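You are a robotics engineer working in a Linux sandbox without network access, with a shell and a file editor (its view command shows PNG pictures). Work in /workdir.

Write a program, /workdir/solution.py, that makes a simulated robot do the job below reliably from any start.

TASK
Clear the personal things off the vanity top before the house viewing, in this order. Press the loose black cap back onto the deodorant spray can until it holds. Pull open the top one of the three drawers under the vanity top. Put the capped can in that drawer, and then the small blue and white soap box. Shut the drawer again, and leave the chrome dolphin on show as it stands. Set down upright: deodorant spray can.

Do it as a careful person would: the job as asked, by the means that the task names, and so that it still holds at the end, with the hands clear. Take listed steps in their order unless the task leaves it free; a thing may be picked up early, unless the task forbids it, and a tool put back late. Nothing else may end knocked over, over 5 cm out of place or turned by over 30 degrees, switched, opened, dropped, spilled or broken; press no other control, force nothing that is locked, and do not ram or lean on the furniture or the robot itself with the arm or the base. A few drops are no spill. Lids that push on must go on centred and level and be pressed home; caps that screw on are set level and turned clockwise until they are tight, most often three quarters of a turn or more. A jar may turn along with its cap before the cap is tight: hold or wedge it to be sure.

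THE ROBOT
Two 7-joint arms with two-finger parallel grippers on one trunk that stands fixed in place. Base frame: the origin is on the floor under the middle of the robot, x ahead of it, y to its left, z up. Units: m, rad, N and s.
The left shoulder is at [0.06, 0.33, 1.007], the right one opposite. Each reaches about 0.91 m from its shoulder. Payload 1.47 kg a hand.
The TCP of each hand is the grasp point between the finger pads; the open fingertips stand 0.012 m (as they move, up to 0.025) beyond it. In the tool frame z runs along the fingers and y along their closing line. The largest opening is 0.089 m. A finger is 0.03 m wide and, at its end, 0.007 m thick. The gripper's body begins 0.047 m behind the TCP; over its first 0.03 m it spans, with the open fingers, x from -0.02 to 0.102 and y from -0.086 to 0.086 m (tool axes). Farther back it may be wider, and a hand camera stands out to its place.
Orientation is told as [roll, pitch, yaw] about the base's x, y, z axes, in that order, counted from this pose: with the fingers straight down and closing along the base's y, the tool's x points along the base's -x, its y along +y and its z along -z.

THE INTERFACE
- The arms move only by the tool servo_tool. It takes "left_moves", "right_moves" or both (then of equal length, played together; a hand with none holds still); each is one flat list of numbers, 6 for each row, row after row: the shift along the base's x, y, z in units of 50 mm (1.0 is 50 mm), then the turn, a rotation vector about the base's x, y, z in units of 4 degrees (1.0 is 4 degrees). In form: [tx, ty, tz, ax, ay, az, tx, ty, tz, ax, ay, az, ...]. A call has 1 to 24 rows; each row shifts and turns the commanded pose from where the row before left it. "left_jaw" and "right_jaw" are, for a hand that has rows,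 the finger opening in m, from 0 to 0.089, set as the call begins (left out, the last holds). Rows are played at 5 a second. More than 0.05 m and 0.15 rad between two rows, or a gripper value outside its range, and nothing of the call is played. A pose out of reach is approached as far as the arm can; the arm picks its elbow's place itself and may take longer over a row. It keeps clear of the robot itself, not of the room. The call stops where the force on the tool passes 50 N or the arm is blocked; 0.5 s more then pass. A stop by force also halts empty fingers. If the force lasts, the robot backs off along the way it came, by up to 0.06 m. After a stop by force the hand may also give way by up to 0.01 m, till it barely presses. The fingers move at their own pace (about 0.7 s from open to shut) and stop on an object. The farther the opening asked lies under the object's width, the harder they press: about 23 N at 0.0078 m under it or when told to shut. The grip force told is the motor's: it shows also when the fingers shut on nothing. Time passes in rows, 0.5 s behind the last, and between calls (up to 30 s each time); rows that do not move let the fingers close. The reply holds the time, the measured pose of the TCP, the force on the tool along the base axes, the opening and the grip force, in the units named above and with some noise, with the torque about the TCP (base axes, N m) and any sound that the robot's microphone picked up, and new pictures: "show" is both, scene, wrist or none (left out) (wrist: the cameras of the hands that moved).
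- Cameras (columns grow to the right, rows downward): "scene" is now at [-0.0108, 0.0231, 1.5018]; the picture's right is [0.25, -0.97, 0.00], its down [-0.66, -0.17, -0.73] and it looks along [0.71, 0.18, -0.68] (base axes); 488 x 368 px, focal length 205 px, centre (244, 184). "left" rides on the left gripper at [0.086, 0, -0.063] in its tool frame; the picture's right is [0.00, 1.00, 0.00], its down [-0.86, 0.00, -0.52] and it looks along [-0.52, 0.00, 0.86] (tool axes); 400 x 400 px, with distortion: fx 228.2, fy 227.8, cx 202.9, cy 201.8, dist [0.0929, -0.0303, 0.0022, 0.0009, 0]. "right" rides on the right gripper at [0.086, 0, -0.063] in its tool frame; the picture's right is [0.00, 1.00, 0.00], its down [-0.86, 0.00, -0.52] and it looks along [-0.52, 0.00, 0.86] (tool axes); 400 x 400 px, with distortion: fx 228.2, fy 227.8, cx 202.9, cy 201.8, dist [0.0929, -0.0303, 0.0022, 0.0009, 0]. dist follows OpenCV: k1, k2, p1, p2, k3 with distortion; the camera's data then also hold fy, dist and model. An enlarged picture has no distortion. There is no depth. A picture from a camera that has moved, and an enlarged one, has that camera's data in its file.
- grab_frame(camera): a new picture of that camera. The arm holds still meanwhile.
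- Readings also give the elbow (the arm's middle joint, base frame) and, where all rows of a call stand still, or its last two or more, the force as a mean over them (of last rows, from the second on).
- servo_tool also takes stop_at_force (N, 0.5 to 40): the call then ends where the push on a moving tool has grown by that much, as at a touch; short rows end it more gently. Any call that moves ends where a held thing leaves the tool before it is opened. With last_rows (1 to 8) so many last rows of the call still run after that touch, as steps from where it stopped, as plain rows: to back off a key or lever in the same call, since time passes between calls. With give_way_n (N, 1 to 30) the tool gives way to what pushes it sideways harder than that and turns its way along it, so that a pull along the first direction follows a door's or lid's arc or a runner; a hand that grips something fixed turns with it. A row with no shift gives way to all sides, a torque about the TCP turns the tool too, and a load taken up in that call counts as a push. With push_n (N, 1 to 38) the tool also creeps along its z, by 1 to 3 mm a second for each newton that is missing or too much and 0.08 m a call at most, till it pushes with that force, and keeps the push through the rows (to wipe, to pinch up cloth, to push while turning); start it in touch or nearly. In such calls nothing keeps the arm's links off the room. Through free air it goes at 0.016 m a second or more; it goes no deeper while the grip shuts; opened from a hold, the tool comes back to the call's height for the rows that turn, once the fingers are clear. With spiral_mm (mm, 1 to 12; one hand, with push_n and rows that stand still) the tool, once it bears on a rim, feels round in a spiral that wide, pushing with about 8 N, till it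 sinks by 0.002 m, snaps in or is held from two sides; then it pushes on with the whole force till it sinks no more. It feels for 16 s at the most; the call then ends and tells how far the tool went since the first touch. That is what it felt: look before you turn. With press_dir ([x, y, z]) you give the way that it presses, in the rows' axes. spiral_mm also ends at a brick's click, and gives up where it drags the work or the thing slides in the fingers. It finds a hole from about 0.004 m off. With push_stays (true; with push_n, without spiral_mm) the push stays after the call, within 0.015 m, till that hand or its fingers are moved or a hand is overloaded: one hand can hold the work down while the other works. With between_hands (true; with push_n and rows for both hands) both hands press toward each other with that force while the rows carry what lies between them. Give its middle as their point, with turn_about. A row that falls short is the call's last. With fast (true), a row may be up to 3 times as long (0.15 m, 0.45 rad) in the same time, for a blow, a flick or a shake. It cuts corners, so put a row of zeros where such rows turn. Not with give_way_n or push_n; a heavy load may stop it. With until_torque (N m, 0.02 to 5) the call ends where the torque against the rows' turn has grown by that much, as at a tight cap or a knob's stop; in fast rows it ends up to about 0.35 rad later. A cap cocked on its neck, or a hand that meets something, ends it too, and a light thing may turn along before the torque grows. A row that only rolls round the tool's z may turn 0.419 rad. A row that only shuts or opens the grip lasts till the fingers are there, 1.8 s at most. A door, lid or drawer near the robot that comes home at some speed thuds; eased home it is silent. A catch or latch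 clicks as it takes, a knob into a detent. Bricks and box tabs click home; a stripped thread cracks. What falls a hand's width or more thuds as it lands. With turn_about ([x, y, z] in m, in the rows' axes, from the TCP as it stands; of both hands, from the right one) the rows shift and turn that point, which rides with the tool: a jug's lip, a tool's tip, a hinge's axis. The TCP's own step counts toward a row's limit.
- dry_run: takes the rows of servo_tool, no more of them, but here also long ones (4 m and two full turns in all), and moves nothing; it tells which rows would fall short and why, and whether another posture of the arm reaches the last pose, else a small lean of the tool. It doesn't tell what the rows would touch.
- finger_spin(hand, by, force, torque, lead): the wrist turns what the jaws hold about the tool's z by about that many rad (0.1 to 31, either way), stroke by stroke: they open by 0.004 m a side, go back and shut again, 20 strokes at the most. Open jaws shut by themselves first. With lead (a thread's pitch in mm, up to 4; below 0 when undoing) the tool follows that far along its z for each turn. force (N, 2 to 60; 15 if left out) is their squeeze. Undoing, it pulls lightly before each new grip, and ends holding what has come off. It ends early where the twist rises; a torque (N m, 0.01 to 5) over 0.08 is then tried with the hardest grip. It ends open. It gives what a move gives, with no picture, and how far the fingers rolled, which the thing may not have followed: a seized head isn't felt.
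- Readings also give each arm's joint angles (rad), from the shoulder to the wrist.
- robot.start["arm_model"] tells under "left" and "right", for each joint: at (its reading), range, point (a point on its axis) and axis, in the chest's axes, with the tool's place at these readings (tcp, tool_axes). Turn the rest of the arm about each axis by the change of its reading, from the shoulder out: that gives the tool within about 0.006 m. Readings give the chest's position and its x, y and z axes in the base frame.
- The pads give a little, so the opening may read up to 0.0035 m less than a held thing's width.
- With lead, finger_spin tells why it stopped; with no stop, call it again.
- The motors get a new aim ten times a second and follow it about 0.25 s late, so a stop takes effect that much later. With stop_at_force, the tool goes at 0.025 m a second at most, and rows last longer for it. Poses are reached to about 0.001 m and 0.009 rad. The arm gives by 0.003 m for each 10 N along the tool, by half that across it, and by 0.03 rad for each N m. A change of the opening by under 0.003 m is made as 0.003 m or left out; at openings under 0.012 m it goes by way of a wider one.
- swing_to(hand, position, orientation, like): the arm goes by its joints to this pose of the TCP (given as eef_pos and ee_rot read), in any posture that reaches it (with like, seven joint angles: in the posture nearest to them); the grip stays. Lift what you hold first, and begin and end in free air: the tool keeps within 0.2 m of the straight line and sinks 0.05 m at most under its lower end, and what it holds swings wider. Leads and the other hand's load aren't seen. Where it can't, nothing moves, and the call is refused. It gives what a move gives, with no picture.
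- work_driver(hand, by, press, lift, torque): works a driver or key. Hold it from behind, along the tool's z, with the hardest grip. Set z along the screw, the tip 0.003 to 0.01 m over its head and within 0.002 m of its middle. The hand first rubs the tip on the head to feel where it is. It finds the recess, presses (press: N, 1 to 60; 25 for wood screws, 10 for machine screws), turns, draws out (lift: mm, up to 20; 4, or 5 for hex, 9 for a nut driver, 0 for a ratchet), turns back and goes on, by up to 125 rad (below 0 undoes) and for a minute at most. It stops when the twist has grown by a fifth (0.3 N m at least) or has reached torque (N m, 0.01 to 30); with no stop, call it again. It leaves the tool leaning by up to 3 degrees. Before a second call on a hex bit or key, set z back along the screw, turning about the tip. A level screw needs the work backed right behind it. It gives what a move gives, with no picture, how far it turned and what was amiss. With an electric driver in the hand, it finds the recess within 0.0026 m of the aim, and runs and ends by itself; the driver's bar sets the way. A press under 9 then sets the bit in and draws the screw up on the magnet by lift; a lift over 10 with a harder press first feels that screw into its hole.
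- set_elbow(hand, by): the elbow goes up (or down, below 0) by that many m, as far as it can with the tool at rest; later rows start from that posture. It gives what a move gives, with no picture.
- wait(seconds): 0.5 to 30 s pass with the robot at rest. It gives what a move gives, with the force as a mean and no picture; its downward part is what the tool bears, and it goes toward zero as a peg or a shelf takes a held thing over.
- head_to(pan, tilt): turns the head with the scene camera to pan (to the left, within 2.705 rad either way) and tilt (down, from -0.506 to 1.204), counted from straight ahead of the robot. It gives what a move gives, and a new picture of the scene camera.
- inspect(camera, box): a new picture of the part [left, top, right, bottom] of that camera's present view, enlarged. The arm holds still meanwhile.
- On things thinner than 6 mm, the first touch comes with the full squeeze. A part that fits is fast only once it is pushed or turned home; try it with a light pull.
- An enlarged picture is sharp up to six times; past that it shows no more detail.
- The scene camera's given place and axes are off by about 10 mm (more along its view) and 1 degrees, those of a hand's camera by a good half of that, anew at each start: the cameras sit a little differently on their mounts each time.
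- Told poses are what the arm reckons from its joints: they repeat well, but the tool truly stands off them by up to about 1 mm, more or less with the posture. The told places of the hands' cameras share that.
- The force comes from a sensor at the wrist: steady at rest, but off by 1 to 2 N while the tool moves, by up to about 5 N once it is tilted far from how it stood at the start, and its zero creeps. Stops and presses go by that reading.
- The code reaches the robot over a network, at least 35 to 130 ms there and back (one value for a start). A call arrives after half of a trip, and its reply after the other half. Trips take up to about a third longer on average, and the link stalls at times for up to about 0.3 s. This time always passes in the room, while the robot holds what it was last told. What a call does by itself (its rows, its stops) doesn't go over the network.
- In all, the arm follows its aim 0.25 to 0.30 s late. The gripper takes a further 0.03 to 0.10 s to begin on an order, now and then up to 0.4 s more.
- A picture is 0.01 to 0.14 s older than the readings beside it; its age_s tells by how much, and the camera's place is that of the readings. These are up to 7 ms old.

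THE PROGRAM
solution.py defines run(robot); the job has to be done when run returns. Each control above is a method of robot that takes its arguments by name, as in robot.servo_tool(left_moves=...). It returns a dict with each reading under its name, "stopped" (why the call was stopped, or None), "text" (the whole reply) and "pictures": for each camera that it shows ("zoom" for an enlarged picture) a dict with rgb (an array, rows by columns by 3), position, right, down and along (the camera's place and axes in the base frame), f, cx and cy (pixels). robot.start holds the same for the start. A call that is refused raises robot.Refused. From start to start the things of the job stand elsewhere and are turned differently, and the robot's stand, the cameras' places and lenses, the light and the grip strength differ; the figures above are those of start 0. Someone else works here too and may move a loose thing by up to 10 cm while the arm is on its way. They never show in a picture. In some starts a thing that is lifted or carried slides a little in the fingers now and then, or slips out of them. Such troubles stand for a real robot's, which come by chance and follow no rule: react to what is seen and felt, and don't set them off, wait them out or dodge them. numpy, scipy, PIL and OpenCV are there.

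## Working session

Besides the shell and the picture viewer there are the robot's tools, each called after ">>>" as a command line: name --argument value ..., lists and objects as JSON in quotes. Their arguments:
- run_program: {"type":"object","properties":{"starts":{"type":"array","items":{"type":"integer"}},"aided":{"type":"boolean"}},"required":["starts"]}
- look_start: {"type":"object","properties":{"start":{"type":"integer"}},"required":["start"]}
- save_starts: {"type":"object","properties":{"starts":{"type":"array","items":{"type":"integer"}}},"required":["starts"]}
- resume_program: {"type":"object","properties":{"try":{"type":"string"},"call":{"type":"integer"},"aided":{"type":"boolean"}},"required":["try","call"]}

Start 0 reads:
t: 0.0
left_eef_pos: [0.3433, 0.1862, 1.1654]
left_ee_rot: [0.0, 0.002, -0.004]
left_force: [0.0, 0.0, 0.0]
left_torque: [0.0, 0.0, 0.0]
left_grip_width: 0.0888
left_finger_force: 0.0
left_joint angles: [0.953, -0.513, -0.318, 1.916, -0.155, 1.717, -2.494]
left_elbow: [0.0151, 0.4212, 1.2871]
right_eef_pos: [0.355, -0.1656, 1.1601]
right_ee_rot: [0.0, 0.0, 0.0]
right_force: [0.0, 0.0, 0.0]
right_torque: [0.0, 0.0, 0.0]
right_grip_width: 0.0888
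right_finger_force: 0.0
right_joint angles: [1.166, -0.487, -0.449, 1.887, -0.208, 1.698, -2.405]
right_elbow: [0.0431, -0.4269, 1.2881]
chest position: [0.0001, -0.0, 1.007]
chest axes: [[1.0, -0.0004, 0.0], [0.0004, 1.0, 0.0], [0.0, 0.0, 1.0]]
head pan, tilt: [0.248, 0.749]
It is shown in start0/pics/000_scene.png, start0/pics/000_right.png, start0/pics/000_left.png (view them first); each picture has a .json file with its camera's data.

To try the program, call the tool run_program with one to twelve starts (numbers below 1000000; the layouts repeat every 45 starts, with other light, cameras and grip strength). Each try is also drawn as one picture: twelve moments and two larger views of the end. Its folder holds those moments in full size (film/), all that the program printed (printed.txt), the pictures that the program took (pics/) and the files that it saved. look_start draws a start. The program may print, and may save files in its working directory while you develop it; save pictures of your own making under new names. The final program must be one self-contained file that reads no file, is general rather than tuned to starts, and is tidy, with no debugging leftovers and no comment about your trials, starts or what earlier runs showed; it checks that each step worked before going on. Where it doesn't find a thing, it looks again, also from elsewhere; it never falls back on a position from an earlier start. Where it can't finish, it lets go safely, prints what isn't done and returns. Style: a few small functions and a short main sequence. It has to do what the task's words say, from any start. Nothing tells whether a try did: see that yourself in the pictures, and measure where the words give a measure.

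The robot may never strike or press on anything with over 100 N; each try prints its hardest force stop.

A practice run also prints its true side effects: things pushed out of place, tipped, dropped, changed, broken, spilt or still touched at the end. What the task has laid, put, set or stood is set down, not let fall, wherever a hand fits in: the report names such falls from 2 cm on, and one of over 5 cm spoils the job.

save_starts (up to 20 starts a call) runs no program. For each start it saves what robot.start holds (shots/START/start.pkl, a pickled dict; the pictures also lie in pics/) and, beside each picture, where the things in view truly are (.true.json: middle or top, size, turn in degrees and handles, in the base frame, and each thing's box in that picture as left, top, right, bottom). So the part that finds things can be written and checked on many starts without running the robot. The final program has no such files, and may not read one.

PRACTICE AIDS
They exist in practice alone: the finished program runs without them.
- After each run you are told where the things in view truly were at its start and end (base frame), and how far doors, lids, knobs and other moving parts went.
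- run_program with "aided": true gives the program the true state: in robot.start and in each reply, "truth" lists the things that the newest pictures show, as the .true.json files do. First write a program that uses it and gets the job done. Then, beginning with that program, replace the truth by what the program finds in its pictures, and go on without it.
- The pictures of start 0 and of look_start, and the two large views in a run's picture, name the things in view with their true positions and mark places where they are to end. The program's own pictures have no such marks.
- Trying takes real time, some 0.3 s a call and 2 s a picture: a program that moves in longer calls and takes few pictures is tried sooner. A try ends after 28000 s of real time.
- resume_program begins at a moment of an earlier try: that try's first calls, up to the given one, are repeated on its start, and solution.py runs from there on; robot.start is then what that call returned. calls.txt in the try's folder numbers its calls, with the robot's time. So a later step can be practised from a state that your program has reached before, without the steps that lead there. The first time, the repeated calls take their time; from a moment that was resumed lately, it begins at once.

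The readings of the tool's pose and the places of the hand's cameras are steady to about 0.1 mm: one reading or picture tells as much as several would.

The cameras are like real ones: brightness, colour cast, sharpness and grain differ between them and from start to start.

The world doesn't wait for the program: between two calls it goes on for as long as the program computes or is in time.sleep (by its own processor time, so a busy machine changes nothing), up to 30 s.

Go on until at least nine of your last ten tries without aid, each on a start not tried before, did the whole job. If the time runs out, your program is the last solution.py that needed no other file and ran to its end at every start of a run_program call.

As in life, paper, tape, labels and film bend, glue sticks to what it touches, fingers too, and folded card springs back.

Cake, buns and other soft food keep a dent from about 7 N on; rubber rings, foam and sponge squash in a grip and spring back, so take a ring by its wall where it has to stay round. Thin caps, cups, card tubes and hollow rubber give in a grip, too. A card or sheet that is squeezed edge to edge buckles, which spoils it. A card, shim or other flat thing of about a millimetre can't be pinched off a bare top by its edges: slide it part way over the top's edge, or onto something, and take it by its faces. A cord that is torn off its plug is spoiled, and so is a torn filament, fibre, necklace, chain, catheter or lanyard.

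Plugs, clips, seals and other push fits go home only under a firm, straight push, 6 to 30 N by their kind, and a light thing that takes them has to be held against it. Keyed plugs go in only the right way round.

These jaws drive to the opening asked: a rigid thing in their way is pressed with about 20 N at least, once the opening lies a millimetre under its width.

```bash
cd /workdir; ls -laR . | head -50; cat start0/pics/*.json; nproc; free -g; python3 -c "import cv2, numpy, scipy; print(cv2.__version__, numpy.__version__, scipy.__version__)"; pip list 2>/dev/null
```

```text
.:
total 16
drwxr-xr-x  4 agent agent 4096 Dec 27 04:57 .
drwxr-xr-x 22 root  root  4096 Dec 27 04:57 ..
drwxr-xr-x  2 agent agent 4096 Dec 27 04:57 pics
drwxr-xr-x  3 agent agent 4096 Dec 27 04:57 start0

./pics:
total 8
drwxr-xr-x 2 agent agent 4096 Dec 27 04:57 .
drwxr-xr-x 4 agent agent 4096 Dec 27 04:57 ..

./start0:
total 12
drwxr-xr-x 3 agent agent 4096 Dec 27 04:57 .
drwxr-xr-x 4 agent agent 4096 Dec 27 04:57 ..
drwxr-xr-x 2 agent agent 4096 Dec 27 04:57 pics

./start0/pics:
total 716
drwxr-xr-x 2 agent agent   4096 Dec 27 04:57 .
drwxr-xr-x 3 agent agent   4096 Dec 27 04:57 ..
-rw-r--r-- 1 agent agent    274 Jan  1  1970 000_left.json
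-rw-r--r-- 1 agent agent 207354 Jan  1  1970 000_left.png
-rw-r--r-- 1 agent agent    273 Jan  1  1970 000_right.json
-rw-r--r-- 1 agent agent 193152 Jan  1  1970 000_right.png
-rw-r--r-- 1 agent agent    199 Jan  1  1970 000_scene.json
-rw-r--r-- 1 agent agent 303995 Jan  1  1970 000_scene.png
{"position": [0.2572, 0.1869, 1.2285], "right": [0.0029, 1.0, 0.0015], "down": [0.8559, -0.0032, 0.5171], "along": [0.5171, -0.0002, -0.8559], "f": 228.2, "cx": 202.9, "cy": 201.8, "fy": 227.8, "dist": [0.0929, -0.0303, 0.0022, 0.0009, 0], "model": "radial", "age_s": 0.041}{"position": [0.2688, -0.1659, 1.2234], "right": [-0.001, 1.0, 0.0013], "down": [0.8551, 0.0002, 0.5186], "along": [0.5186, 0.0016, -0.8551], "f": 228.2, "cx": 202.9, "cy": 201.8, "fy": 227.8, "dist": [0.0929, -0.0303, 0.0022, 0.0009, 0], "model": "radial", "age_s": 0.049}{"position": [-0.0108, 0.0231, 1.5018], "right": [0.2454, -0.9694, 0.0], "down": [-0.6595, -0.1669, -0.7329], "along": [0.7105, 0.1798, -0.6803], "f": 204.8, "cx": 244.0, "cy": 184.0, "age_s": 0.032}2
               total        used        free      shared  buff/cache   available
Mem:               3           0           3           0           0           3
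Swap:              0           0           0
4.12.0 2.3.5 1.16.1
```

View /workdir/start0/pics/000_scene.png

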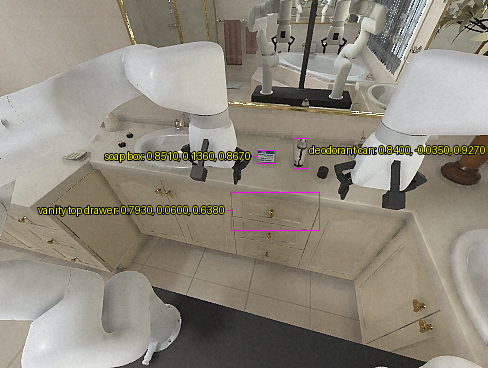

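View /workdir/start0/pics/000_right.png

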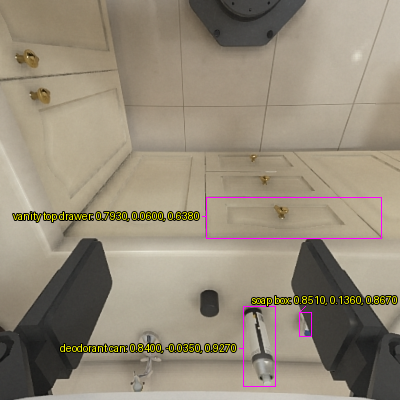

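View /workdir/start0/pics/000_left.png

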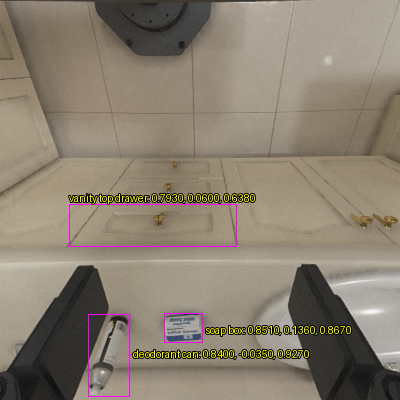

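>>> save_starts --starts '[0,1,2,3,4,5,6,7,8,9,10,11,12,13,14,15,16,17,18,19]'

```text
shots/0: start.pkl, pics/000_scene.true.json, pics/000_right.true.json, pics/000_left.true.json
shots/1: start.pkl, pics/000_scene.true.json, pics/000_right.true.json, pics/000_left.true.json
shots/2: start.pkl, pics/000_scene.true.json, pics/000_right.true.json, pics/000_left.true.json
shots/3: start.pkl, pics/000_scene.true.json, pics/000_right.true.json, pics/000_left.true.json
shots/4: start.pkl, pics/000_scene.true.json, pics/000_right.true.json, pics/000_left.true.json
shots/5: start.pkl, pics/000_scene.true.json, pics/000_right.true.json, pics/000_left.true.json
shots/6: start.pkl, pics/000_scene.true.json, pics/000_right.true.json, pics/000_left.true.json
shots/7: start.pkl, pics/000_scene.true.json, pics/000_right.true.json, pics/000_left.true.json
shots/8: start.pkl, pics/000_scene.true.json, pics/000_right.true.json, pics/000_left.true.json
shots/9: start.pkl, pics/000_scene.true.json, pics/000_right.true.json, pics/000_left.true.json
shots/10: start.pkl, pics/000_scene.true.json, pics/000_right.true.json, pics/000_left.true.json
shots/11: start.pkl, pics/000_scene.true.json, pics/000_right.true.json, pics/000_left.true.json
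shots/12: start.pkl, pics/000_scene.true.json, pics/000_right.true.json, pics/000_left.true.json
shots/13: start.pkl, pics/000_scene.true.json, pics/000_right.true.json, pics/000_left.true.json
shots/14: start.pkl, pics/000_scene.true.json, pics/000_right.true.json, pics/000_left.true.json
shots/15: start.pkl, pics/000_scene.true.json, pics/000_right.true.json, pics/000_left.true.json
shots/16: start.pkl, pics/000_scene.true.json, pics/000_right.true.json, pics/000_left.true.json
shots/17: start.pkl, pics/000_scene.true.json, pics/000_right.true.json, pics/000_left.true.json
shots/18: start.pkl, pics/000_scene.true.json, pics/000_right.true.json, pics/000_left.true.json
shots/19: start.pkl, pics/000_scene.true.json, pics/000_right.true.json, pics/000_left.true.json
```

>>> look_start --start 1

```text
t: 0.0
left_eef_pos: [0.3609, 0.1517, 1.144]
left_ee_rot: [0.0, 0.001, -0.002]
left_force: [0.0, 0.0, 0.0]
left_torque: [0.0, 0.0, 0.0]
left_grip_width: 0.0888
left_finger_force: 0.0
left_joint angles: [1.002, -0.428, -0.34, 1.918, -0.138, 1.63, -2.461]
left_elbow: [0.0341, 0.4039, 1.2941]
right_eef_pos: [0.3573, -0.5984, 1.1353]
right_ee_rot: [0.0, 0.0, -0.002]
right_force: [0.0, 0.0, 0.0]
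right_torque: [0.0, 0.0, 0.0]
right_grip_width: 0.0888
right_finger_force: 0.0
right_joint angles: [-0.635, -0.239, -0.084, 1.808, -0.019, 1.573, 2.426]
right_elbow: [0.0418, -0.3228, 1.304]
chest position: [0.0, -0.0001, 1.007]
chest axes: [[1.0, -0.0004, 0.0], [0.0004, 1.0, 0.0], [0.0, 0.0, 1.0]]
head pan, tilt: [0.182, 0.761]
pictures: runs/002_start1/pics/000_scene.png, runs/002_start1/pics/000_right.png, runs/002_start1/pics/000_left.png
```

>>> save_starts --starts '[20,21,22,23,24,25,26,27,28,29,30,31,32,33,34]'

```text
shots/20: start.pkl, pics/000_scene.true.json, pics/000_right.true.json, pics/000_left.true.json
shots/21: start.pkl, pics/000_scene.true.json, pics/000_right.true.json, pics/000_left.true.json
shots/22: start.pkl, pics/000_scene.true.json, pics/000_right.true.json, pics/000_left.true.json
shots/23: start.pkl, pics/000_scene.true.json, pics/000_right.true.json, pics/000_left.true.json
shots/24: start.pkl, pics/000_scene.true.json, pics/000_right.true.json, pics/000_left.true.json
shots/25: start.pkl, pics/000_scene.true.json, pics/000_right.true.json, pics/000_left.true.json
shots/26: start.pkl, pics/000_scene.true.json, pics/000_right.true.json, pics/000_left.true.json
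shots/27: start.pkl, pics/000_scene.true.json, pics/000_right.true.json, pics/000_left.true.json
shots/28: start.pkl, pics/000_scene.true.json, pics/000_right.true.json, pics/000_left.true.json
shots/29: start.pkl, pics/000_scene.true.json, pics/000_right.true.json, pics/000_left.true.json
shots/30: start.pkl, pics/000_scene.true.json, pics/000_right.true.json, pics/000_left.true.json
shots/31: start.pkl, pics/000_scene.true.json, pics/000_right.true.json, pics/000_left.true.json
shots/32: start.pkl, pics/000_scene.true.json, pics/000_right.true.json, pics/000_left.true.json
shots/33: start.pkl, pics/000_scene.true.json, pics/000_right.true.json, pics/000_left.true.json
shots/34: start.pkl, pics/000_scene.true.json, pics/000_right.true.json, pics/000_left.true.json
```

```bash
cd /workdir; ls shots/0 shots/0/pics; for f in shots/0/pics/*.true.json; do echo $f; cat $f; echo; done; python3 -c "
import pickle
d=pickle.load(open('shots/0/start.pkl','rb'))
for k,v in d.items():
    if k=='pictures':
        for c,p in v.items(): print(c,{a:(b if a!='rgb' else b.shape) for a,b in p.items()})
    else: print(k,repr(v))
"
```

```text
shots/0:
pics
start.pkl

shots/0/pics:
000_left.json
000_left.png
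000_left.true.json
000_right.json
000_right.png
000_right.true.json
000_scene.json
000_scene.png
000_scene.true.json
shots/0/pics/000_left.true.json
{"time_s": 0.0, "things": [{"name": "deodorant can", "centre": [0.84, -0.035, 0.927], "size": [0.048, 0.048, 0.154], "yaw": 92.0, "tilt": 0, "foot_top_z": [0.85, 1.004], "box": [88, 314, 129, 396]}, {"name": "vanity top drawer", "centre": [0.793, 0.06, 0.638], "handles": [[0.632, 0.06, 0.68]], "moves": "slides", "axis": [-1.0, 0.0, 0.0], "now": 0.0, "shut_open": [0.0, 0.293], "box": [69, 204, 236, 246]}, {"name": "soap box", "centre": [0.851, 0.136, 0.867], "size": [0.092, 0.062, 0.034], "yaw": 96.0, "tilt": 0, "foot_top_z": [0.85, 0.884], "box": [164, 313, 202, 342]}]}
shots/0/pics/000_right.true.json
{"time_s": 0.0, "things": [{"name": "deodorant can", "centre": [0.84, -0.035, 0.927], "size": [0.048, 0.048, 0.154], "yaw": 92.0, "tilt": 0, "foot_top_z": [0.85, 1.004], "box": [243, 306, 275, 386]}, {"name": "vanity top drawer", "centre": [0.793, 0.06, 0.638], "handles": [[0.632, 0.06, 0.68]], "moves": "slides", "axis": [-1.0, 0.0, 0.0], "now": 0.0, "shut_open": [0.0, 0.293], "box": [206, 197, 381, 238]}, {"name": "soap box", "centre": [0.851, 0.136, 0.867], "size": [0.092, 0.062, 0.034], "yaw": 96.0, "tilt": 0, "foot_top_z": [0.85, 0.884], "box": [299, 312, 311, 336]}]}
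shots/0/pics/000_scene.true.json
{"time_s": 0.0, "things": [{"name": "deodorant can", "centre": [0.84, -0.035, 0.927], "size": [0.048, 0.048, 0.154], "yaw": 92.0, "tilt": 0, "foot_top_z": [0.85, 1.004], "box": [293, 138, 307, 168]}, {"name": "vanity top drawer", "centre": [0.793, 0.06, 0.638], "handles": [[0.632, 0.06, 0.68]], "moves": "slides", "axis": [-1.0, 0.0, 0.0], "now": 0.0, "shut_open": [0.0, 0.293], "box": [231, 192, 319, 230]}, {"name": "soap box", "centre": [0.851, 0.136, 0.867], "size": [0.092, 0.062, 0.034], "yaw": 96.0, "tilt": 0, "foot_top_z": [0.85, 0.884], "box": [257, 150, 275, 163]}]}
stopped None
text 't: 0.0\nleft_eef_pos: [0.3433, 0.1862, 1.1654]\nleft_ee_rot: [0.0, 0.002, -0.004]\nleft_force: [0.0, 0.0, 0.0]\nleft_torque: [0.0, 0.0, 0.0]\nleft_grip_width: 0.0888\nleft_finger_force: 0.0\nleft_joint angles: [0.953, -0.513, -0.318, 1.916, -0.155, 1.717, -2.494]\nleft_elbow: [0.0151, 0.4212, 1.2871]\nright_eef_pos: [0.355, -0.1656, 1.1601]\nright_ee_rot: [0.0, 0.0, 0.0]\nright_force: [0.0, 0.0, 0.0]\nright_torque: [0.0, 0.0, 0.0]\nright_grip_width: 0.0888\nright_finger_force: 0.0\nright_joint angles: [1.166, -0.487, -0.449, 1.887, -0.208, 1.698, -2.405]\nright_elbow: [0.0431, -0.4269, 1.2881]\nchest position: [0.0001, -0.0, 1.007]\nchest axes: [[1.0, -0.0004, 0.0], [0.0004, 1.0, 0.0], [0.0, 0.0, 1.0]]\nhead pan, tilt: [0.248, 0.749]'
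t 0.0
left_eef_pos [0.3433, 0.1862, 1.1654]
left_ee_rot [0.0, 0.002, -0.004]
left_force [0.0, 0.0, 0.0]
left_torque [0.0, 0.0, 0.0]
left_grip_width 0.0888
left_finger_force 0.0
left_joint angles [0.953, -0.513, -0.318, 1.916, -0.155, 1.717, -2.494]
left_elbow [0.0151, 0.4212, 1.2871]
right_eef_pos [0.355, -0.1656, 1.1601]
right_ee_rot [0.0, 0.0, 0.0]
right_force [0.0, 0.0, 0.0]
right_torque [0.0, 0.0, 0.0]
right_grip_width 0.0888
right_finger_force 0.0
right_joint angles [1.166, -0.487, -0.449, 1.887, -0.208, 1.698, -2.405]
right_elbow [0.0431, -0.4269, 1.2881]
chest position [0.0001, -0.0, 1.007]
chest axes [[1.0, -0.0004, 0.0], [0.0004, 1.0, 0.0], [0.0, 0.0, 1.0]]
head pan, tilt [0.248, 0.749]
scene {'position': array([-0.0108,  0.0231,  1.5018]), 'right': array([ 0.2454, -0.9694,  0.    ]), 'down': array([-0.6595, -0.1669, -0.7329]), 'along': array([ 0.7105,  0.1798, -0.6803]), 'f': 204.8, 'cx': 244.0, 'cy': 184.0, 'age_s': 0.032, 'rgb': (368, 488, 3)}
right {'position': array([ 0.2688, -0.1659,  1.2234]), 'right': array([-0.001 ,  1.    ,  0.0013]), 'down': array([8.551e-01, 2.000e-04, 5.186e-01]), 'along': array([ 0.5186,  0.0016, -0.8551]), 'f': 228.2, 'cx': 202.9, 'cy': 201.8, 'fy': 227.8, 'dist': array([ 0.0929, -0.0303,  0.0022,  0.0009,  0.    ]), 'model': 'radial', 'age_s': 0.049, 'rgb': (400, 400, 3)}
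left {'position': array([0.2572, 0.1869, 1.2285]), 'right': array([0.0029, 1.    , 0.0015]), 'down': array([ 0.8559, -0.0032,  0.5171]), 'along': array([ 5.171e-01, -2.000e-04, -8.559e-01]), 'f': 228.2, 'cx': 202.9, 'cy': 201.8, 'fy': 227.8, 'dist': array([ 0.0929, -0.0303,  0.0022,  0.0009,  0.    ]), 'model': 'radial', 'age_s': 0.041, 'rgb': (400, 400, 3)}
arm_model {'left': {'at': [0.9526, -0.51382, -0.31765, 1.91567, -0.15533, 1.71758, -2.49442], 'range': [[-3.05433, 3.05433], [-2.02458, 2.05949], [-3.05433, 3.05433], [-0.05236, 3.15905], [-3.05433, 3.05433], [-1.65806, 3.10669], [-3.05433, 3.05433]], 'point': [[0.06, 0.33, 0.0], [0.06, 0.33, 0.0], [-0.0235, 0.4474, 0.2552], [0.0151, 0.4215, 0.2797], [0.2831, 0.2324, 0.4051], [0.2831, 0.2324, 0.4051], [0.3434, 0.1864, 0.308]], 'axis': [[0.0, 0.0, -1.0], [0.8149, 0.5796, 0.0], [0.2849, -0.4005, -0.8709], [0.6165, 0.7722, -0.1535], [-0.7871, 0.5995, -0.1451], [0.606, 0.7955, -0.0004], [0.0012, -0.0004, 1.0]], 'slides': [False, False, False, False, False, False, False], 'tcp': [0.3433, 0.1865, 0.1582], 'tool_axes': [[-1.0, 0.0039, 0.0012], [0.0039, 1.0, 0.0004], [-0.0012, 0.0004, -1.0]]}, 'right': {'at': [1.16623, -0.48747, -0.44907, 1.88635, -0.20682, 1.69768, -2.40437], 'range': [[-3.05433, 3.05433], [-2.02458, 2.05949], [-3.05433, 3.05433], [-0.05236, 3.15905], [-3.05433, 3.05433], [-1.65806, 3.10669], [-3.05433, 3.05433]], 'point': [[0.06, -0.33, 0.0], [0.06, -0.33, 0.0], [0.006, -0.4562, 0.2589], [0.0434, -0.4267, 0.281], [0.2985, -0.2166, 0.3998], [0.2985, -0.2166, 0.3998], [0.3548, -0.1656, 0.3028]], 'axis': [[0.0, 0.0, 1.0], [-0.9193, 0.3936, 0.0], [-0.1844, -0.4306, 0.8835], [-0.6771, 0.7072, 0.2034], [0.7344, 0.6667, 0.127], [-0.6721, 0.7405, -0.0003], [0.0005, 0.0, -1.0]], 'slides': [False, False, False, False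, False, False, False], 'tcp': [0.3549, -0.1656, 0.153], 'tool_axes': [[-1.0, 0.0002, -0.0005], [0.0002, 1.0, 0.0], [0.0005, 0.0, -1.0]]}}
```

>>> save_starts --starts '[35,36,37,38,39,40,41,42,43,44]'

```text
shots/35: start.pkl, pics/000_scene.true.json, pics/000_right.true.json, pics/000_left.true.json
shots/36: start.pkl, pics/000_scene.true.json, pics/000_right.true.json, pics/000_left.true.json
shots/37: start.pkl, pics/000_scene.true.json, pics/000_right.true.json, pics/000_left.true.json
shots/38: start.pkl, pics/000_scene.true.json, pics/000_right.true.json, pics/000_left.true.json
shots/39: start.pkl, pics/000_scene.true.json, pics/000_right.true.json, pics/000_left.true.json
shots/40: start.pkl, pics/000_scene.true.json, pics/000_right.true.json, pics/000_left.true.json
shots/41: start.pkl, pics/000_scene.true.json, pics/000_right.true.json, pics/000_left.true.json
shots/42: start.pkl, pics/000_scene.true.json, pics/000_right.true.json, pics/000_left.true.json
shots/43: start.pkl, pics/000_scene.true.json, pics/000_right.true.json, pics/000_left.true.json
shots/44: start.pkl, pics/000_scene.true.json, pics/000_right.true.json, pics/000_left.true.json
```

```bash
cd /workdir; cat > summ.py <<'E'
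import pickle,json,glob,os
for s in range(45):
    if not os.path.exists(f'shots/{s}'): continue
    d=pickle.load(open(f'shots/{s}/start.pkl','rb'))
    T={}
    for f in glob.glob(f'shots/{s}/pics/*.true.json'):
        for t in json.load(open(f))['things']: T[t['name']]=t
    out=f"{s:2d} "
    for n,t in sorted(T.items()):
        if 'handles' in t: out+=f" |{n[:8]} h{t['handles']} ax{t['axis'][:2]} {t['shut_open']}"
        else: out+=f" |{n[:5]} {t['centre']} {t['size']} {t['yaw']}"
    print(out, 'L',d['left_eef_pos'],'R',d['right_eef_pos'], d['chest position'][2], d['head pan, tilt'])
E
python3 summ.py
```

```text
 0  |deodo [0.84, -0.035, 0.927] [0.048, 0.048, 0.154] 92.0 |soap  [0.851, 0.136, 0.867] [0.092, 0.062, 0.034] 96.0 |vanity t h[[0.632, 0.06, 0.68]] ax[-1.0, 0.0] [0.0, 0.293] L [0.3433, 0.1862, 1.1654] R [0.355, -0.1656, 1.1601] 1.007 [0.248, 0.749]
 1  |deodo [0.66, -0.103, 0.927] [0.048, 0.048, 0.154] 171.0 |soap  [0.792, 0.146, 0.867] [0.092, 0.062, 0.034] -139.0 |vanity t h[[0.632, 0.06, 0.68]] ax[-1.0, 0.0] [0.0, 0.293] |window b h[[0.405, -0.878, 0.92]] ax[0.0, 0.0] [0.0, 90.0] L [0.3609, 0.1517, 1.144] R [0.3573, -0.5984, 1.1353] 1.007 [0.182, 0.761]
 2  |deodo [0.731, -0.236, 0.927] [0.048, 0.048, 0.154] -169.0 |soap  [0.874, 0.07, 0.867] [0.092, 0.062, 0.034] -134.0 |vanity t h[[0.581, 0.06, 0.68]] ax[-1.0, 0.0] [0.0, 0.293] |window b h[[0.355, -0.878, 0.92]] ax[0.0, 0.0] [0.0, 90.0] L [0.3651, 0.1416, 1.2124] R [0.3405, -0.6156, 1.1546] 1.007 [0.019, 0.881]
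 3  |deodo [0.676, -0.093, 0.927] [0.048, 0.048, 0.154] -56.0 |soap  [0.907, 0.03, 0.867] [0.092, 0.062, 0.034] 88.0 |vanity t h[[0.582, 0.01, 0.68]] ax[-1.0, 0.0] [0.0, 0.293] L [0.3734, 0.1186, 1.1827] R [0.344, -0.1863, 1.135] 1.0069 [0.229, 0.764]
 4  |deodo [0.815, 0.103, 0.927] [0.048, 0.048, 0.154] -84.0 |lid [0.68, -0.15, 0.871] [0.048, 0.048, 0.043] 180.0 |soap  [0.597, 0.109, 0.867] [0.092, 0.062, 0.034] -15.0 |vanity t h[[0.532, 0.06, 0.68]] ax[-1.0, 0.0] [0.0, 0.293] L [0.3465, 0.1825, 1.1358] R [0.37, -0.1306, 1.1524] 1.0069 [-0.061, 0.993]
 5  |deodo [0.631, -0.075, 0.927] [0.048, 0.048, 0.154] -88.0 |soap  [0.644, 0.142, 0.867] [0.092, 0.062, 0.034] 110.0 |vanity t h[[0.532, 0.01, 0.68]] ax[-1.0, 0.0] [0.0, 0.293] L [0.3498, 0.176, 1.1534] R [0.355, -0.1655, 1.2044] 1.0069 [0.131, 1.019]
 6  |deodo [0.791, 0.012, 0.927] [0.048, 0.048, 0.154] -43.0 |soap  [0.772, 0.216, 0.867] [0.092, 0.062, 0.034] 151.0 |vanity t h[[0.582, 0.06, 0.68]] ax[-1.0, 0.0] [0.0, 0.293] L [0.3585, 0.1586, 1.1749] R [0.3798, -0.0927, 1.2019] 1.007 [0.295, 0.977]
 7  |deodo [0.826, 0.123, 0.927] [0.048, 0.048, 0.154] 89.0 |soap  [0.838, -0.048, 0.867] [0.092, 0.062, 0.034] 163.0 |vanity t h[[0.581, 0.06, 0.68]] ax[-1.0, 0.0] [0.0, 0.293] L [0.351, 0.1732, 1.1526] R [0.3769, -0.1062, 1.1931] 1.0069 [0.211, 0.787]
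 8  |deodo [0.869, -0.018, 0.927] [0.048, 0.048, 0.154] -9.0 |soap  [0.754, 0.293, 0.867] [0.092, 0.062, 0.034] 116.0 |vanity t h[[0.581, 0.1, 0.68]] ax[-0.71, -0.71] [0.0, 0.293] L [0.3507, 0.1742, 1.1481] R [0.3695, -0.1304, 1.2268] 1.0069 [0.014, 0.86]
 9  |deodo [0.564, -0.279, 0.927] [0.048, 0.048, 0.154] -17.0 |soap  [0.685, 0.013, 0.867] [0.092, 0.062, 0.034] 97.0 |vanity t h[[0.532, 0.01, 0.68]] ax[-1.0, 0.0] [0.0, 0.293] L [0.3131, 0.0678, 1.2445] R [0.3483, -0.1787, 1.2091] 1.0071 [-0.248, 0.867]
10  |deodo [0.804, 0.06, 0.927] [0.048, 0.048, 0.154] 88.0 |lid [0.68, -0.2, 0.871] [0.048, 0.048, 0.043] 180.0 |soap  [0.582, -0.093, 0.867] [0.092, 0.062, 0.034] -61.0 |vanity t h[[0.532, 0.01, 0.68]] ax[-1.0, 0.0] [0.0, 0.293] L [0.3643, 0.1422, 1.2133] R [0.4401, -0.2454, 1.1425] 1.0069 [0.077, 0.873]
11  |deodo [0.741, -0.25, 0.927] [0.048, 0.048, 0.154] -6.0 |soap  [0.822, 0.092, 0.867] [0.092, 0.062, 0.034] -89.0 |vanity t h[[0.582, 0.06, 0.68]] ax[-1.0, 0.0] [0.0, 0.293] |window b h[[0.355, -0.878, 0.92]] ax[0.0, 0.0] [0.0, 90.0] L [0.3637, 0.1462, 1.2078] R [0.3401, -0.6165, 1.1786] 1.0069 [0.045, 0.942]
12  |deodo [0.799, 0.049, 0.927] [0.048, 0.048, 0.154] 42.0 |lid [0.68, -0.15, 0.871] [0.048, 0.048, 0.043] 180.0 |soap  [0.829, 0.163, 0.867] [0.092, 0.062, 0.034] 179.0 |vanity t h[[0.531, 0.06, 0.68]] ax[-1.0, 0.0] [0.0, 0.293] L [0.3386, 0.1965, 1.157] R [0.3805, -0.0937, 1.1466] 1.007 [-0.195, 0.984]
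13  |deodo [0.696, 0.092, 0.927] [0.048, 0.048, 0.154] -22.0 |soap  [0.621, 0.325, 0.867] [0.092, 0.062, 0.034] 45.0 |vanity t h[[0.581, 0.1, 0.68]] ax[-0.71, -0.71] [0.0, 0.293] L [0.3398, 0.1956, 1.1909] R [0.3774, -0.1012, 1.2049] 1.0071 [0.031, 0.794]
14  |chrom [0.321, -0.774, 0.918] [0.139, 0.064, 0.136] 135.0 |deodo [0.655, -0.451, 0.927] [0.048, 0.048, 0.154] -174.0 |lid [0.41, -0.622, 0.871] [0.048, 0.048, 0.043] 135.0 |soap  [0.692, -0.532, 0.867] [0.092, 0.062, 0.034] -143.0 |vanity t h[[0.454, -0.369, 0.68]] ax[-0.71, 0.71] [0.0, 0.293] L [0.3199, -0.0013, 1.2441] R [0.3293, -0.4954, 1.147] 1.0069 [-0.419, 0.904]
15  |deodo [0.579, -0.083, 0.927] [0.048, 0.048, 0.154] 151.0 |lid [0.68, -0.15, 0.871] [0.048, 0.048, 0.043] 180.0 |soap  [0.805, 0.033, 0.867] [0.092, 0.062, 0.034] 134.0 |vanity t h[[0.532, 0.06, 0.68]] ax[-1.0, 0.0] [0.0, 0.293] L [0.3626, 0.1478, 1.153] R [0.3679, -0.1332, 1.1726] 1.007 [0.293, 0.922]
16  |deodo [0.852, 0.052, 0.927] [0.048, 0.048, 0.154] -114.0 |soap  [0.788, 0.177, 0.867] [0.092, 0.062, 0.034] -133.0 |vanity t h[[0.581, 0.06, 0.68]] ax[-1.0, 0.0] [0.0, 0.293] L [0.3513, 0.1738, 1.144] R [0.3756, -0.1083, 1.2045] 1.007 [-0.166, 0.824]
17  |deodo [0.643, -0.068, 0.927] [0.048, 0.048, 0.154] -106.0 |lid [0.68, -0.15, 0.871] [0.048, 0.048, 0.043] 180.0 |soap  [0.84, 0.06, 0.867] [0.092, 0.062, 0.034] -54.0 |vanity t h[[0.532, 0.06, 0.68]] ax[-1.0, 0.0] [0.0, 0.293] L [0.3683, 0.1336, 1.2204] R [0.3588, -0.1574, 1.1897] 1.007 [0.175, 0.929]
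18  |deodo [0.806, -0.139, 0.927] [0.048, 0.048, 0.154] 13.0 |soap  [0.775, 0.174, 0.867] [0.092, 0.062, 0.034] 21.0 |vanity t h[[0.582, 0.01, 0.68]] ax[-1.0, 0.0] [0.0, 0.293] L [0.3644, 0.1427, 1.2322] R [0.3438, -0.1877, 1.2209] 1.0071 [0.15, 0.813]
19  |deodo [0.615, 0.027, 0.927] [0.048, 0.048, 0.154] 91.0 |lid [0.68, -0.15, 0.871] [0.048, 0.048, 0.043] 180.0 |soap  [0.615, 0.186, 0.867] [0.092, 0.062, 0.034] 82.0 |vanity t h[[0.532, 0.06, 0.68]] ax[-1.0, 0.0] [0.0, 0.293] L [0.331, 0.2081, 1.2059] R [0.3818, -0.0874, 1.1853] 1.0071 [-0.079, 0.995]
20  |deodo [0.753, 0.155, 0.927] [0.048, 0.048, 0.154] -24.0 |lid [0.68, -0.2, 0.871] [0.048, 0.048, 0.043] 180.0 |soap  [0.6, -0.139, 0.867] [0.092, 0.062, 0.034] 85.0 |vanity t h[[0.532, 0.01, 0.68]] ax[-1.0, 0.0] [0.0, 0.293] L [0.3518, 0.6037, 1.1959] R [0.371, -0.1246, 1.1506] 1.007 [0.164, 0.84]
21  |deodo [0.629, 0.043, 0.927] [0.048, 0.048, 0.154] -69.0 |soap  [0.799, 0.044, 0.867] [0.092, 0.062, 0.034] -60.0 |vanity t h[[0.582, 0.06, 0.68]] ax[-1.0, 0.0] [0.0, 0.293] L [0.3403, 0.1936, 1.181] R [0.359, -0.1562, 1.2011] 1.007 [0.182, 0.895]
22  |deodo [0.907, -0.164, 0.927] [0.048, 0.048, 0.154] 58.0 |lid [0.68, -0.2, 0.871] [0.048, 0.048, 0.043] 180.0 |soap  [0.886, 0.045, 0.867] [0.092, 0.062, 0.034] 50.0 |vanity t h[[0.532, 0.01, 0.68]] ax[-1.0, 0.0] [0.0, 0.293] L [0.375, 0.113, 1.1376] R [0.3356, -0.2025, 1.1579] 1.0071 [0.115, 0.82]
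23  |deodo [0.814, 0.017, 0.927] [0.048, 0.048, 0.154] 33.0 |soap  [0.796, 0.219, 0.867] [0.092, 0.062, 0.034] -140.0 |vanity t h[[0.582, 0.06, 0.68]] ax[-1.0, 0.0] [0.0, 0.293] L [0.3506, 0.1736, 1.1556] R [0.3799, -0.0946, 1.1894] 1.0069 [0.223, 0.756]
24  |deodo [0.649, -0.221, 0.927] [0.048, 0.048, 0.154] -69.0 |soap  [0.679, 0.046, 0.867] [0.092, 0.062, 0.034] 169.0 |vanity t h[[0.532, 0.06, 0.68]] ax[-1.0, 0.0] [0.0, 0.293] L [0.3611, 0.1514, 1.1846] R [0.3427, -0.1893, 1.2435] 1.0071 [-0.028, 0.93]
25  |deodo [0.632, -0.013, 0.927] [0.048, 0.048, 0.154] -16.0 |soap  [0.888, 0.069, 0.867] [0.092, 0.062, 0.034] 117.0 |vanity t h[[0.582, 0.01, 0.68]] ax[-1.0, 0.0] [0.0, 0.293] L [0.372, 0.1224, 1.2097] R [0.345, -0.1853, 1.1608] 1.0072 [-0.021, 0.799]
26  |deodo [0.7, -0.013, 0.927] [0.048, 0.048, 0.154] -58.0 |soap  [0.887, 0.173, 0.867] [0.092, 0.062, 0.034] 87.0 |vanity t h[[0.581, 0.06, 0.68]] ax[-1.0, 0.0] [0.0, 0.293] L [0.3559, 0.1637, 1.1791] R [0.3729, -0.1195, 1.1838] 1.0072 [0.08, 0.813]
27  |deodo [0.739, -0.056, 0.927] [0.048, 0.048, 0.154] 93.0 |soap  [0.89, 0.107, 0.867] [0.092, 0.062, 0.034] 65.0 |vanity t h[[0.631, 0.06, 0.68]] ax[-1.0, 0.0] [0.0, 0.293] L [0.3711, 0.125, 1.2158] R [0.3582, -0.1581, 1.2444] 1.007 [-0.023, 0.782]
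28  |deodo [0.595, -0.658, 0.927] [0.048, 0.048, 0.154] 82.0 |lid [0.375, -0.658, 0.871] [0.048, 0.048, 0.043] 135.0 |soap  [0.743, -0.521, 0.867] [0.092, 0.062, 0.034] 123.0 |vanity t h[[0.418, -0.404, 0.68]] ax[-0.71, 0.71] [0.0, 0.293] L [0.3915, -0.0231, 1.1417] R [0.422, -0.5167, 1.212] 1.0071 [-0.513, 0.908]
29  |deodo [0.645, -0.18, 0.927] [0.048, 0.048, 0.154] -88.0 |soap  [0.658, -0.044, 0.867] [0.092, 0.062, 0.034] 76.0 |vanity t h[[0.582, 0.01, 0.68]] ax[-1.0, 0.0] [0.0, 0.293] L [0.3807, 0.095, 1.1536] R [0.3268, -0.216, 1.1957] 1.0071 [0.183, 1.054]
30  |deodo [0.679, -0.216, 0.927] [0.048, 0.048, 0.154] -174.0 |lid [0.63, -0.15, 0.871] [0.048, 0.048, 0.043] 180.0 |soap  [0.827, -0.038, 0.867] [0.092, 0.062, 0.034] 176.0 |vanity t h[[0.482, 0.06, 0.68]] ax[-1.0, 0.0] [0.0, 0.293] L [0.3805, 0.0921, 1.2064] R [0.3471, -0.1828, 1.2007] 1.0071 [-0.243, 0.958]
31  |deodo [0.638, -0.003, 0.927] [0.048, 0.048, 0.154] 109.0 |lid [0.68, -0.15, 0.871] [0.048, 0.048, 0.043] 180.0 |soap  [0.877, 0.171, 0.867] [0.092, 0.062, 0.034] -150.0 |vanity t h[[0.532, 0.06, 0.68]] ax[-1.0, 0.0] [0.0, 0.293] L [0.3626, 0.1471, 1.2355] R [0.3574, -0.1597, 1.1746] 1.0069 [0.154, 0.827]
32  |deodo [0.633, 0.236, 0.927] [0.048, 0.048, 0.154] 63.0 |soap  [0.738, -0.028, 0.867] [0.092, 0.062, 0.034] 27.0 |vanity t h[[0.531, 0.06, 0.68]] ax[-1.0, 0.0] [0.0, 0.293] L [0.3264, 0.2166, 1.2192] R [0.3737, -0.1173, 1.2411] 1.0069 [-0.119, 1.054]
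33  |deodo [0.626, 0.138, 0.927] [0.048, 0.048, 0.154] -171.0 |soap  [0.843, 0.002, 0.867] [0.092, 0.062, 0.034] 55.0 |vanity t h[[0.582, 0.06, 0.68]] ax[-1.0, 0.0] [0.0, 0.293] L [0.331, 0.6251, 1.1432] R [0.3596, -0.1552, 1.243] 1.007 [0.007, 0.92]
34  |deodo [0.77, -0.267, 0.927] [0.048, 0.048, 0.154] 30.0 |soap  [0.744, 0.167, 0.867] [0.092, 0.062, 0.034] -98.0 |vanity t h[[0.632, 0.06, 0.68]] ax[-1.0, 0.0] [0.0, 0.293] L [0.3614, 0.1501, 1.1827] R [0.3427, -0.189, 1.1573] 1.0071 [-0.199, 0.724]
35  |deodo [0.703, 0.049, 0.927] [0.048, 0.048, 0.154] 128.0 |soap  [0.822, 0.03, 0.867] [0.092, 0.062, 0.034] -87.0 |vanity t h[[0.582, 0.01, 0.68]] ax[-1.0, 0.0] [0.0, 0.293] L [0.3707, 0.1261, 1.2228] R [0.3581, -0.1586, 1.1964] 1.007 [-0.126, 0.963]
36  |deodo [0.741, -0.003, 0.927] [0.048, 0.048, 0.154] 16.0 |soap  [0.616, 0.237, 0.867] [0.092, 0.062, 0.034] -78.0 |vanity t h[[0.582, 0.06, 0.68]] ax[-1.0, 0.0] [0.0, 0.293] L [0.3497, 0.1776, 1.2015] R [0.3634, -0.1457, 1.1941] 1.007 [-0.061, 0.983]
37  |deodo [0.777, -0.045, 0.927] [0.048, 0.048, 0.154] -67.0 |soap  [0.858, 0.051, 0.867] [0.092, 0.062, 0.034] 35.0 |vanity t h[[0.632, 0.06, 0.68]] ax[-1.0, 0.0] [0.0, 0.293] L [0.3599, 0.1547, 1.2291] R [0.3582, -0.1589, 1.1771] 1.0071 [-0.072, 0.75]
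38  |deodo [0.624, -0.158, 0.927] [0.048, 0.048, 0.154] -43.0 |soap  [0.665, 0.14, 0.867] [0.092, 0.062, 0.034] -103.0 |vanity t h[[0.582, 0.01, 0.68]] ax[-1.0, 0.0] [0.0, 0.293] L [0.3726, 0.1217, 1.2184] R [0.3657, -0.1405, 1.2186] 1.0071 [0.087, 0.824]
39  |deodo [0.782, -0.16, 0.927] [0.048, 0.048, 0.154] 13.0 |soap  [0.678, 0.238, 0.867] [0.092, 0.062, 0.034] -19.0 |vanity t h[[0.532, 0.06, 0.68]] ax[-1.0, 0.0] [0.0, 0.293] |window b h[[0.305, -0.878, 0.92]] ax[0.0, 0.0] [0.0, 90.0] L [0.3578, 0.1597, 1.1976] R [0.3561, -0.5998, 1.2369] 1.0071 [0.195, 0.803]
40  |deodo [0.682, -0.105, 0.927] [0.048, 0.048, 0.154] -110.0 |soap  [0.848, 0.092, 0.867] [0.092, 0.062, 0.034] 55.0 |vanity t h[[0.632, 0.01, 0.68]] ax[-1.0, 0.0] [0.0, 0.293] L [0.3707, 0.1256, 1.1612] R [0.3476, -0.1806, 1.1537] 1.0069 [0.188, 0.927]
41  |deodo [0.697, 0.017, 0.927] [0.048, 0.048, 0.154] 71.0 |soap  [0.722, 0.155, 0.867] [0.092, 0.062, 0.034] 25.0 |vanity t h[[0.582, 0.06, 0.68]] ax[-1.0, 0.0] [0.0, 0.293] L [0.3478, 0.1795, 1.2211] R [0.368, -0.1347, 1.2075] 1.0071 [0.316, 0.984]
42  |deodo [0.856, 0.27, 0.927] [0.048, 0.048, 0.154] -61.0 |soap  [0.568, 0.264, 0.867] [0.092, 0.062, 0.034] -40.0 |vanity t h[[0.51, 0.171, 0.68]] ax[-0.71, -0.71] [0.0, 0.293] L [0.3203, 0.225, 1.2299] R [0.3823, -0.085, 1.2246] 1.0068 [0.051, 0.855]
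43  |deodo [0.763, 0.058, 0.927] [0.048, 0.048, 0.154] -17.0 |soap  [0.85, 0.237, 0.867] [0.092, 0.062, 0.034] -28.0 |vanity t h[[0.632, 0.06, 0.68]] ax[-1.0, 0.0] [0.0, 0.293] L [0.3284, 0.2126, 1.2431] R [0.3665, -0.1386, 1.1589] 1.0071 [0.211, 0.908]
44  |chrom [0.334, -0.898, 0.918] [0.139, 0.064, 0.136] 135.0 |deodo [0.631, -0.639, 0.927] [0.048, 0.048, 0.154] 12.0 |lid [0.445, -0.658, 0.871] [0.048, 0.048, 0.043] 135.0 |soap  [0.566, -0.718, 0.867] [0.092, 0.062, 0.034] -96.0 |vanity t h[[0.489, -0.404, 0.68]] ax[-0.71, 0.71] [0.0, 0.293] L [0.3853, -0.0708, 1.1152] R [0.1862, -0.7103, 1.2065] 1.0068 [-0.55, 0.888]
```

```bash
cd /workdir; mkdir -p v; cat > mont.py <<'E'
import pickle,sys,numpy as np,cv2
def mont(ims,cols):
    h=max(i.shape[0] for i in ims);w=max(i.shape[1] for i in ims)
    rows=(len(ims)+cols-1)//cols
    M=np.zeros((rows*h,cols*w,3),np.uint8)
    for k,i in enumerate(ims): M[k//cols*h:k//cols*h+i.shape[0],k%cols*w:k%cols*w+i.shape[1]]=i
    return M
if __name__=='__main__':
    cam=sys.argv[1]; ims=[]
    for s in sys.argv[3:]:
        d=pickle.load(open(f'shots/{s}/start.pkl','rb'))
        im=d['pictures'][cam]['rgb'][...,::-1].copy()
        cv2.putText(im,s,(5,20),0,0.7,(0,0,255),2); ims.append(im)
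    cv2.imwrite(sys.argv[2],mont(ims,3))
E
python3 mont.py scene v/a.png 1 4 8 14 28 42 44 13 30; python3 mont.py right v/b.png 0 4 8 14 28 42 44 9 30
```

```text
(no output)
```

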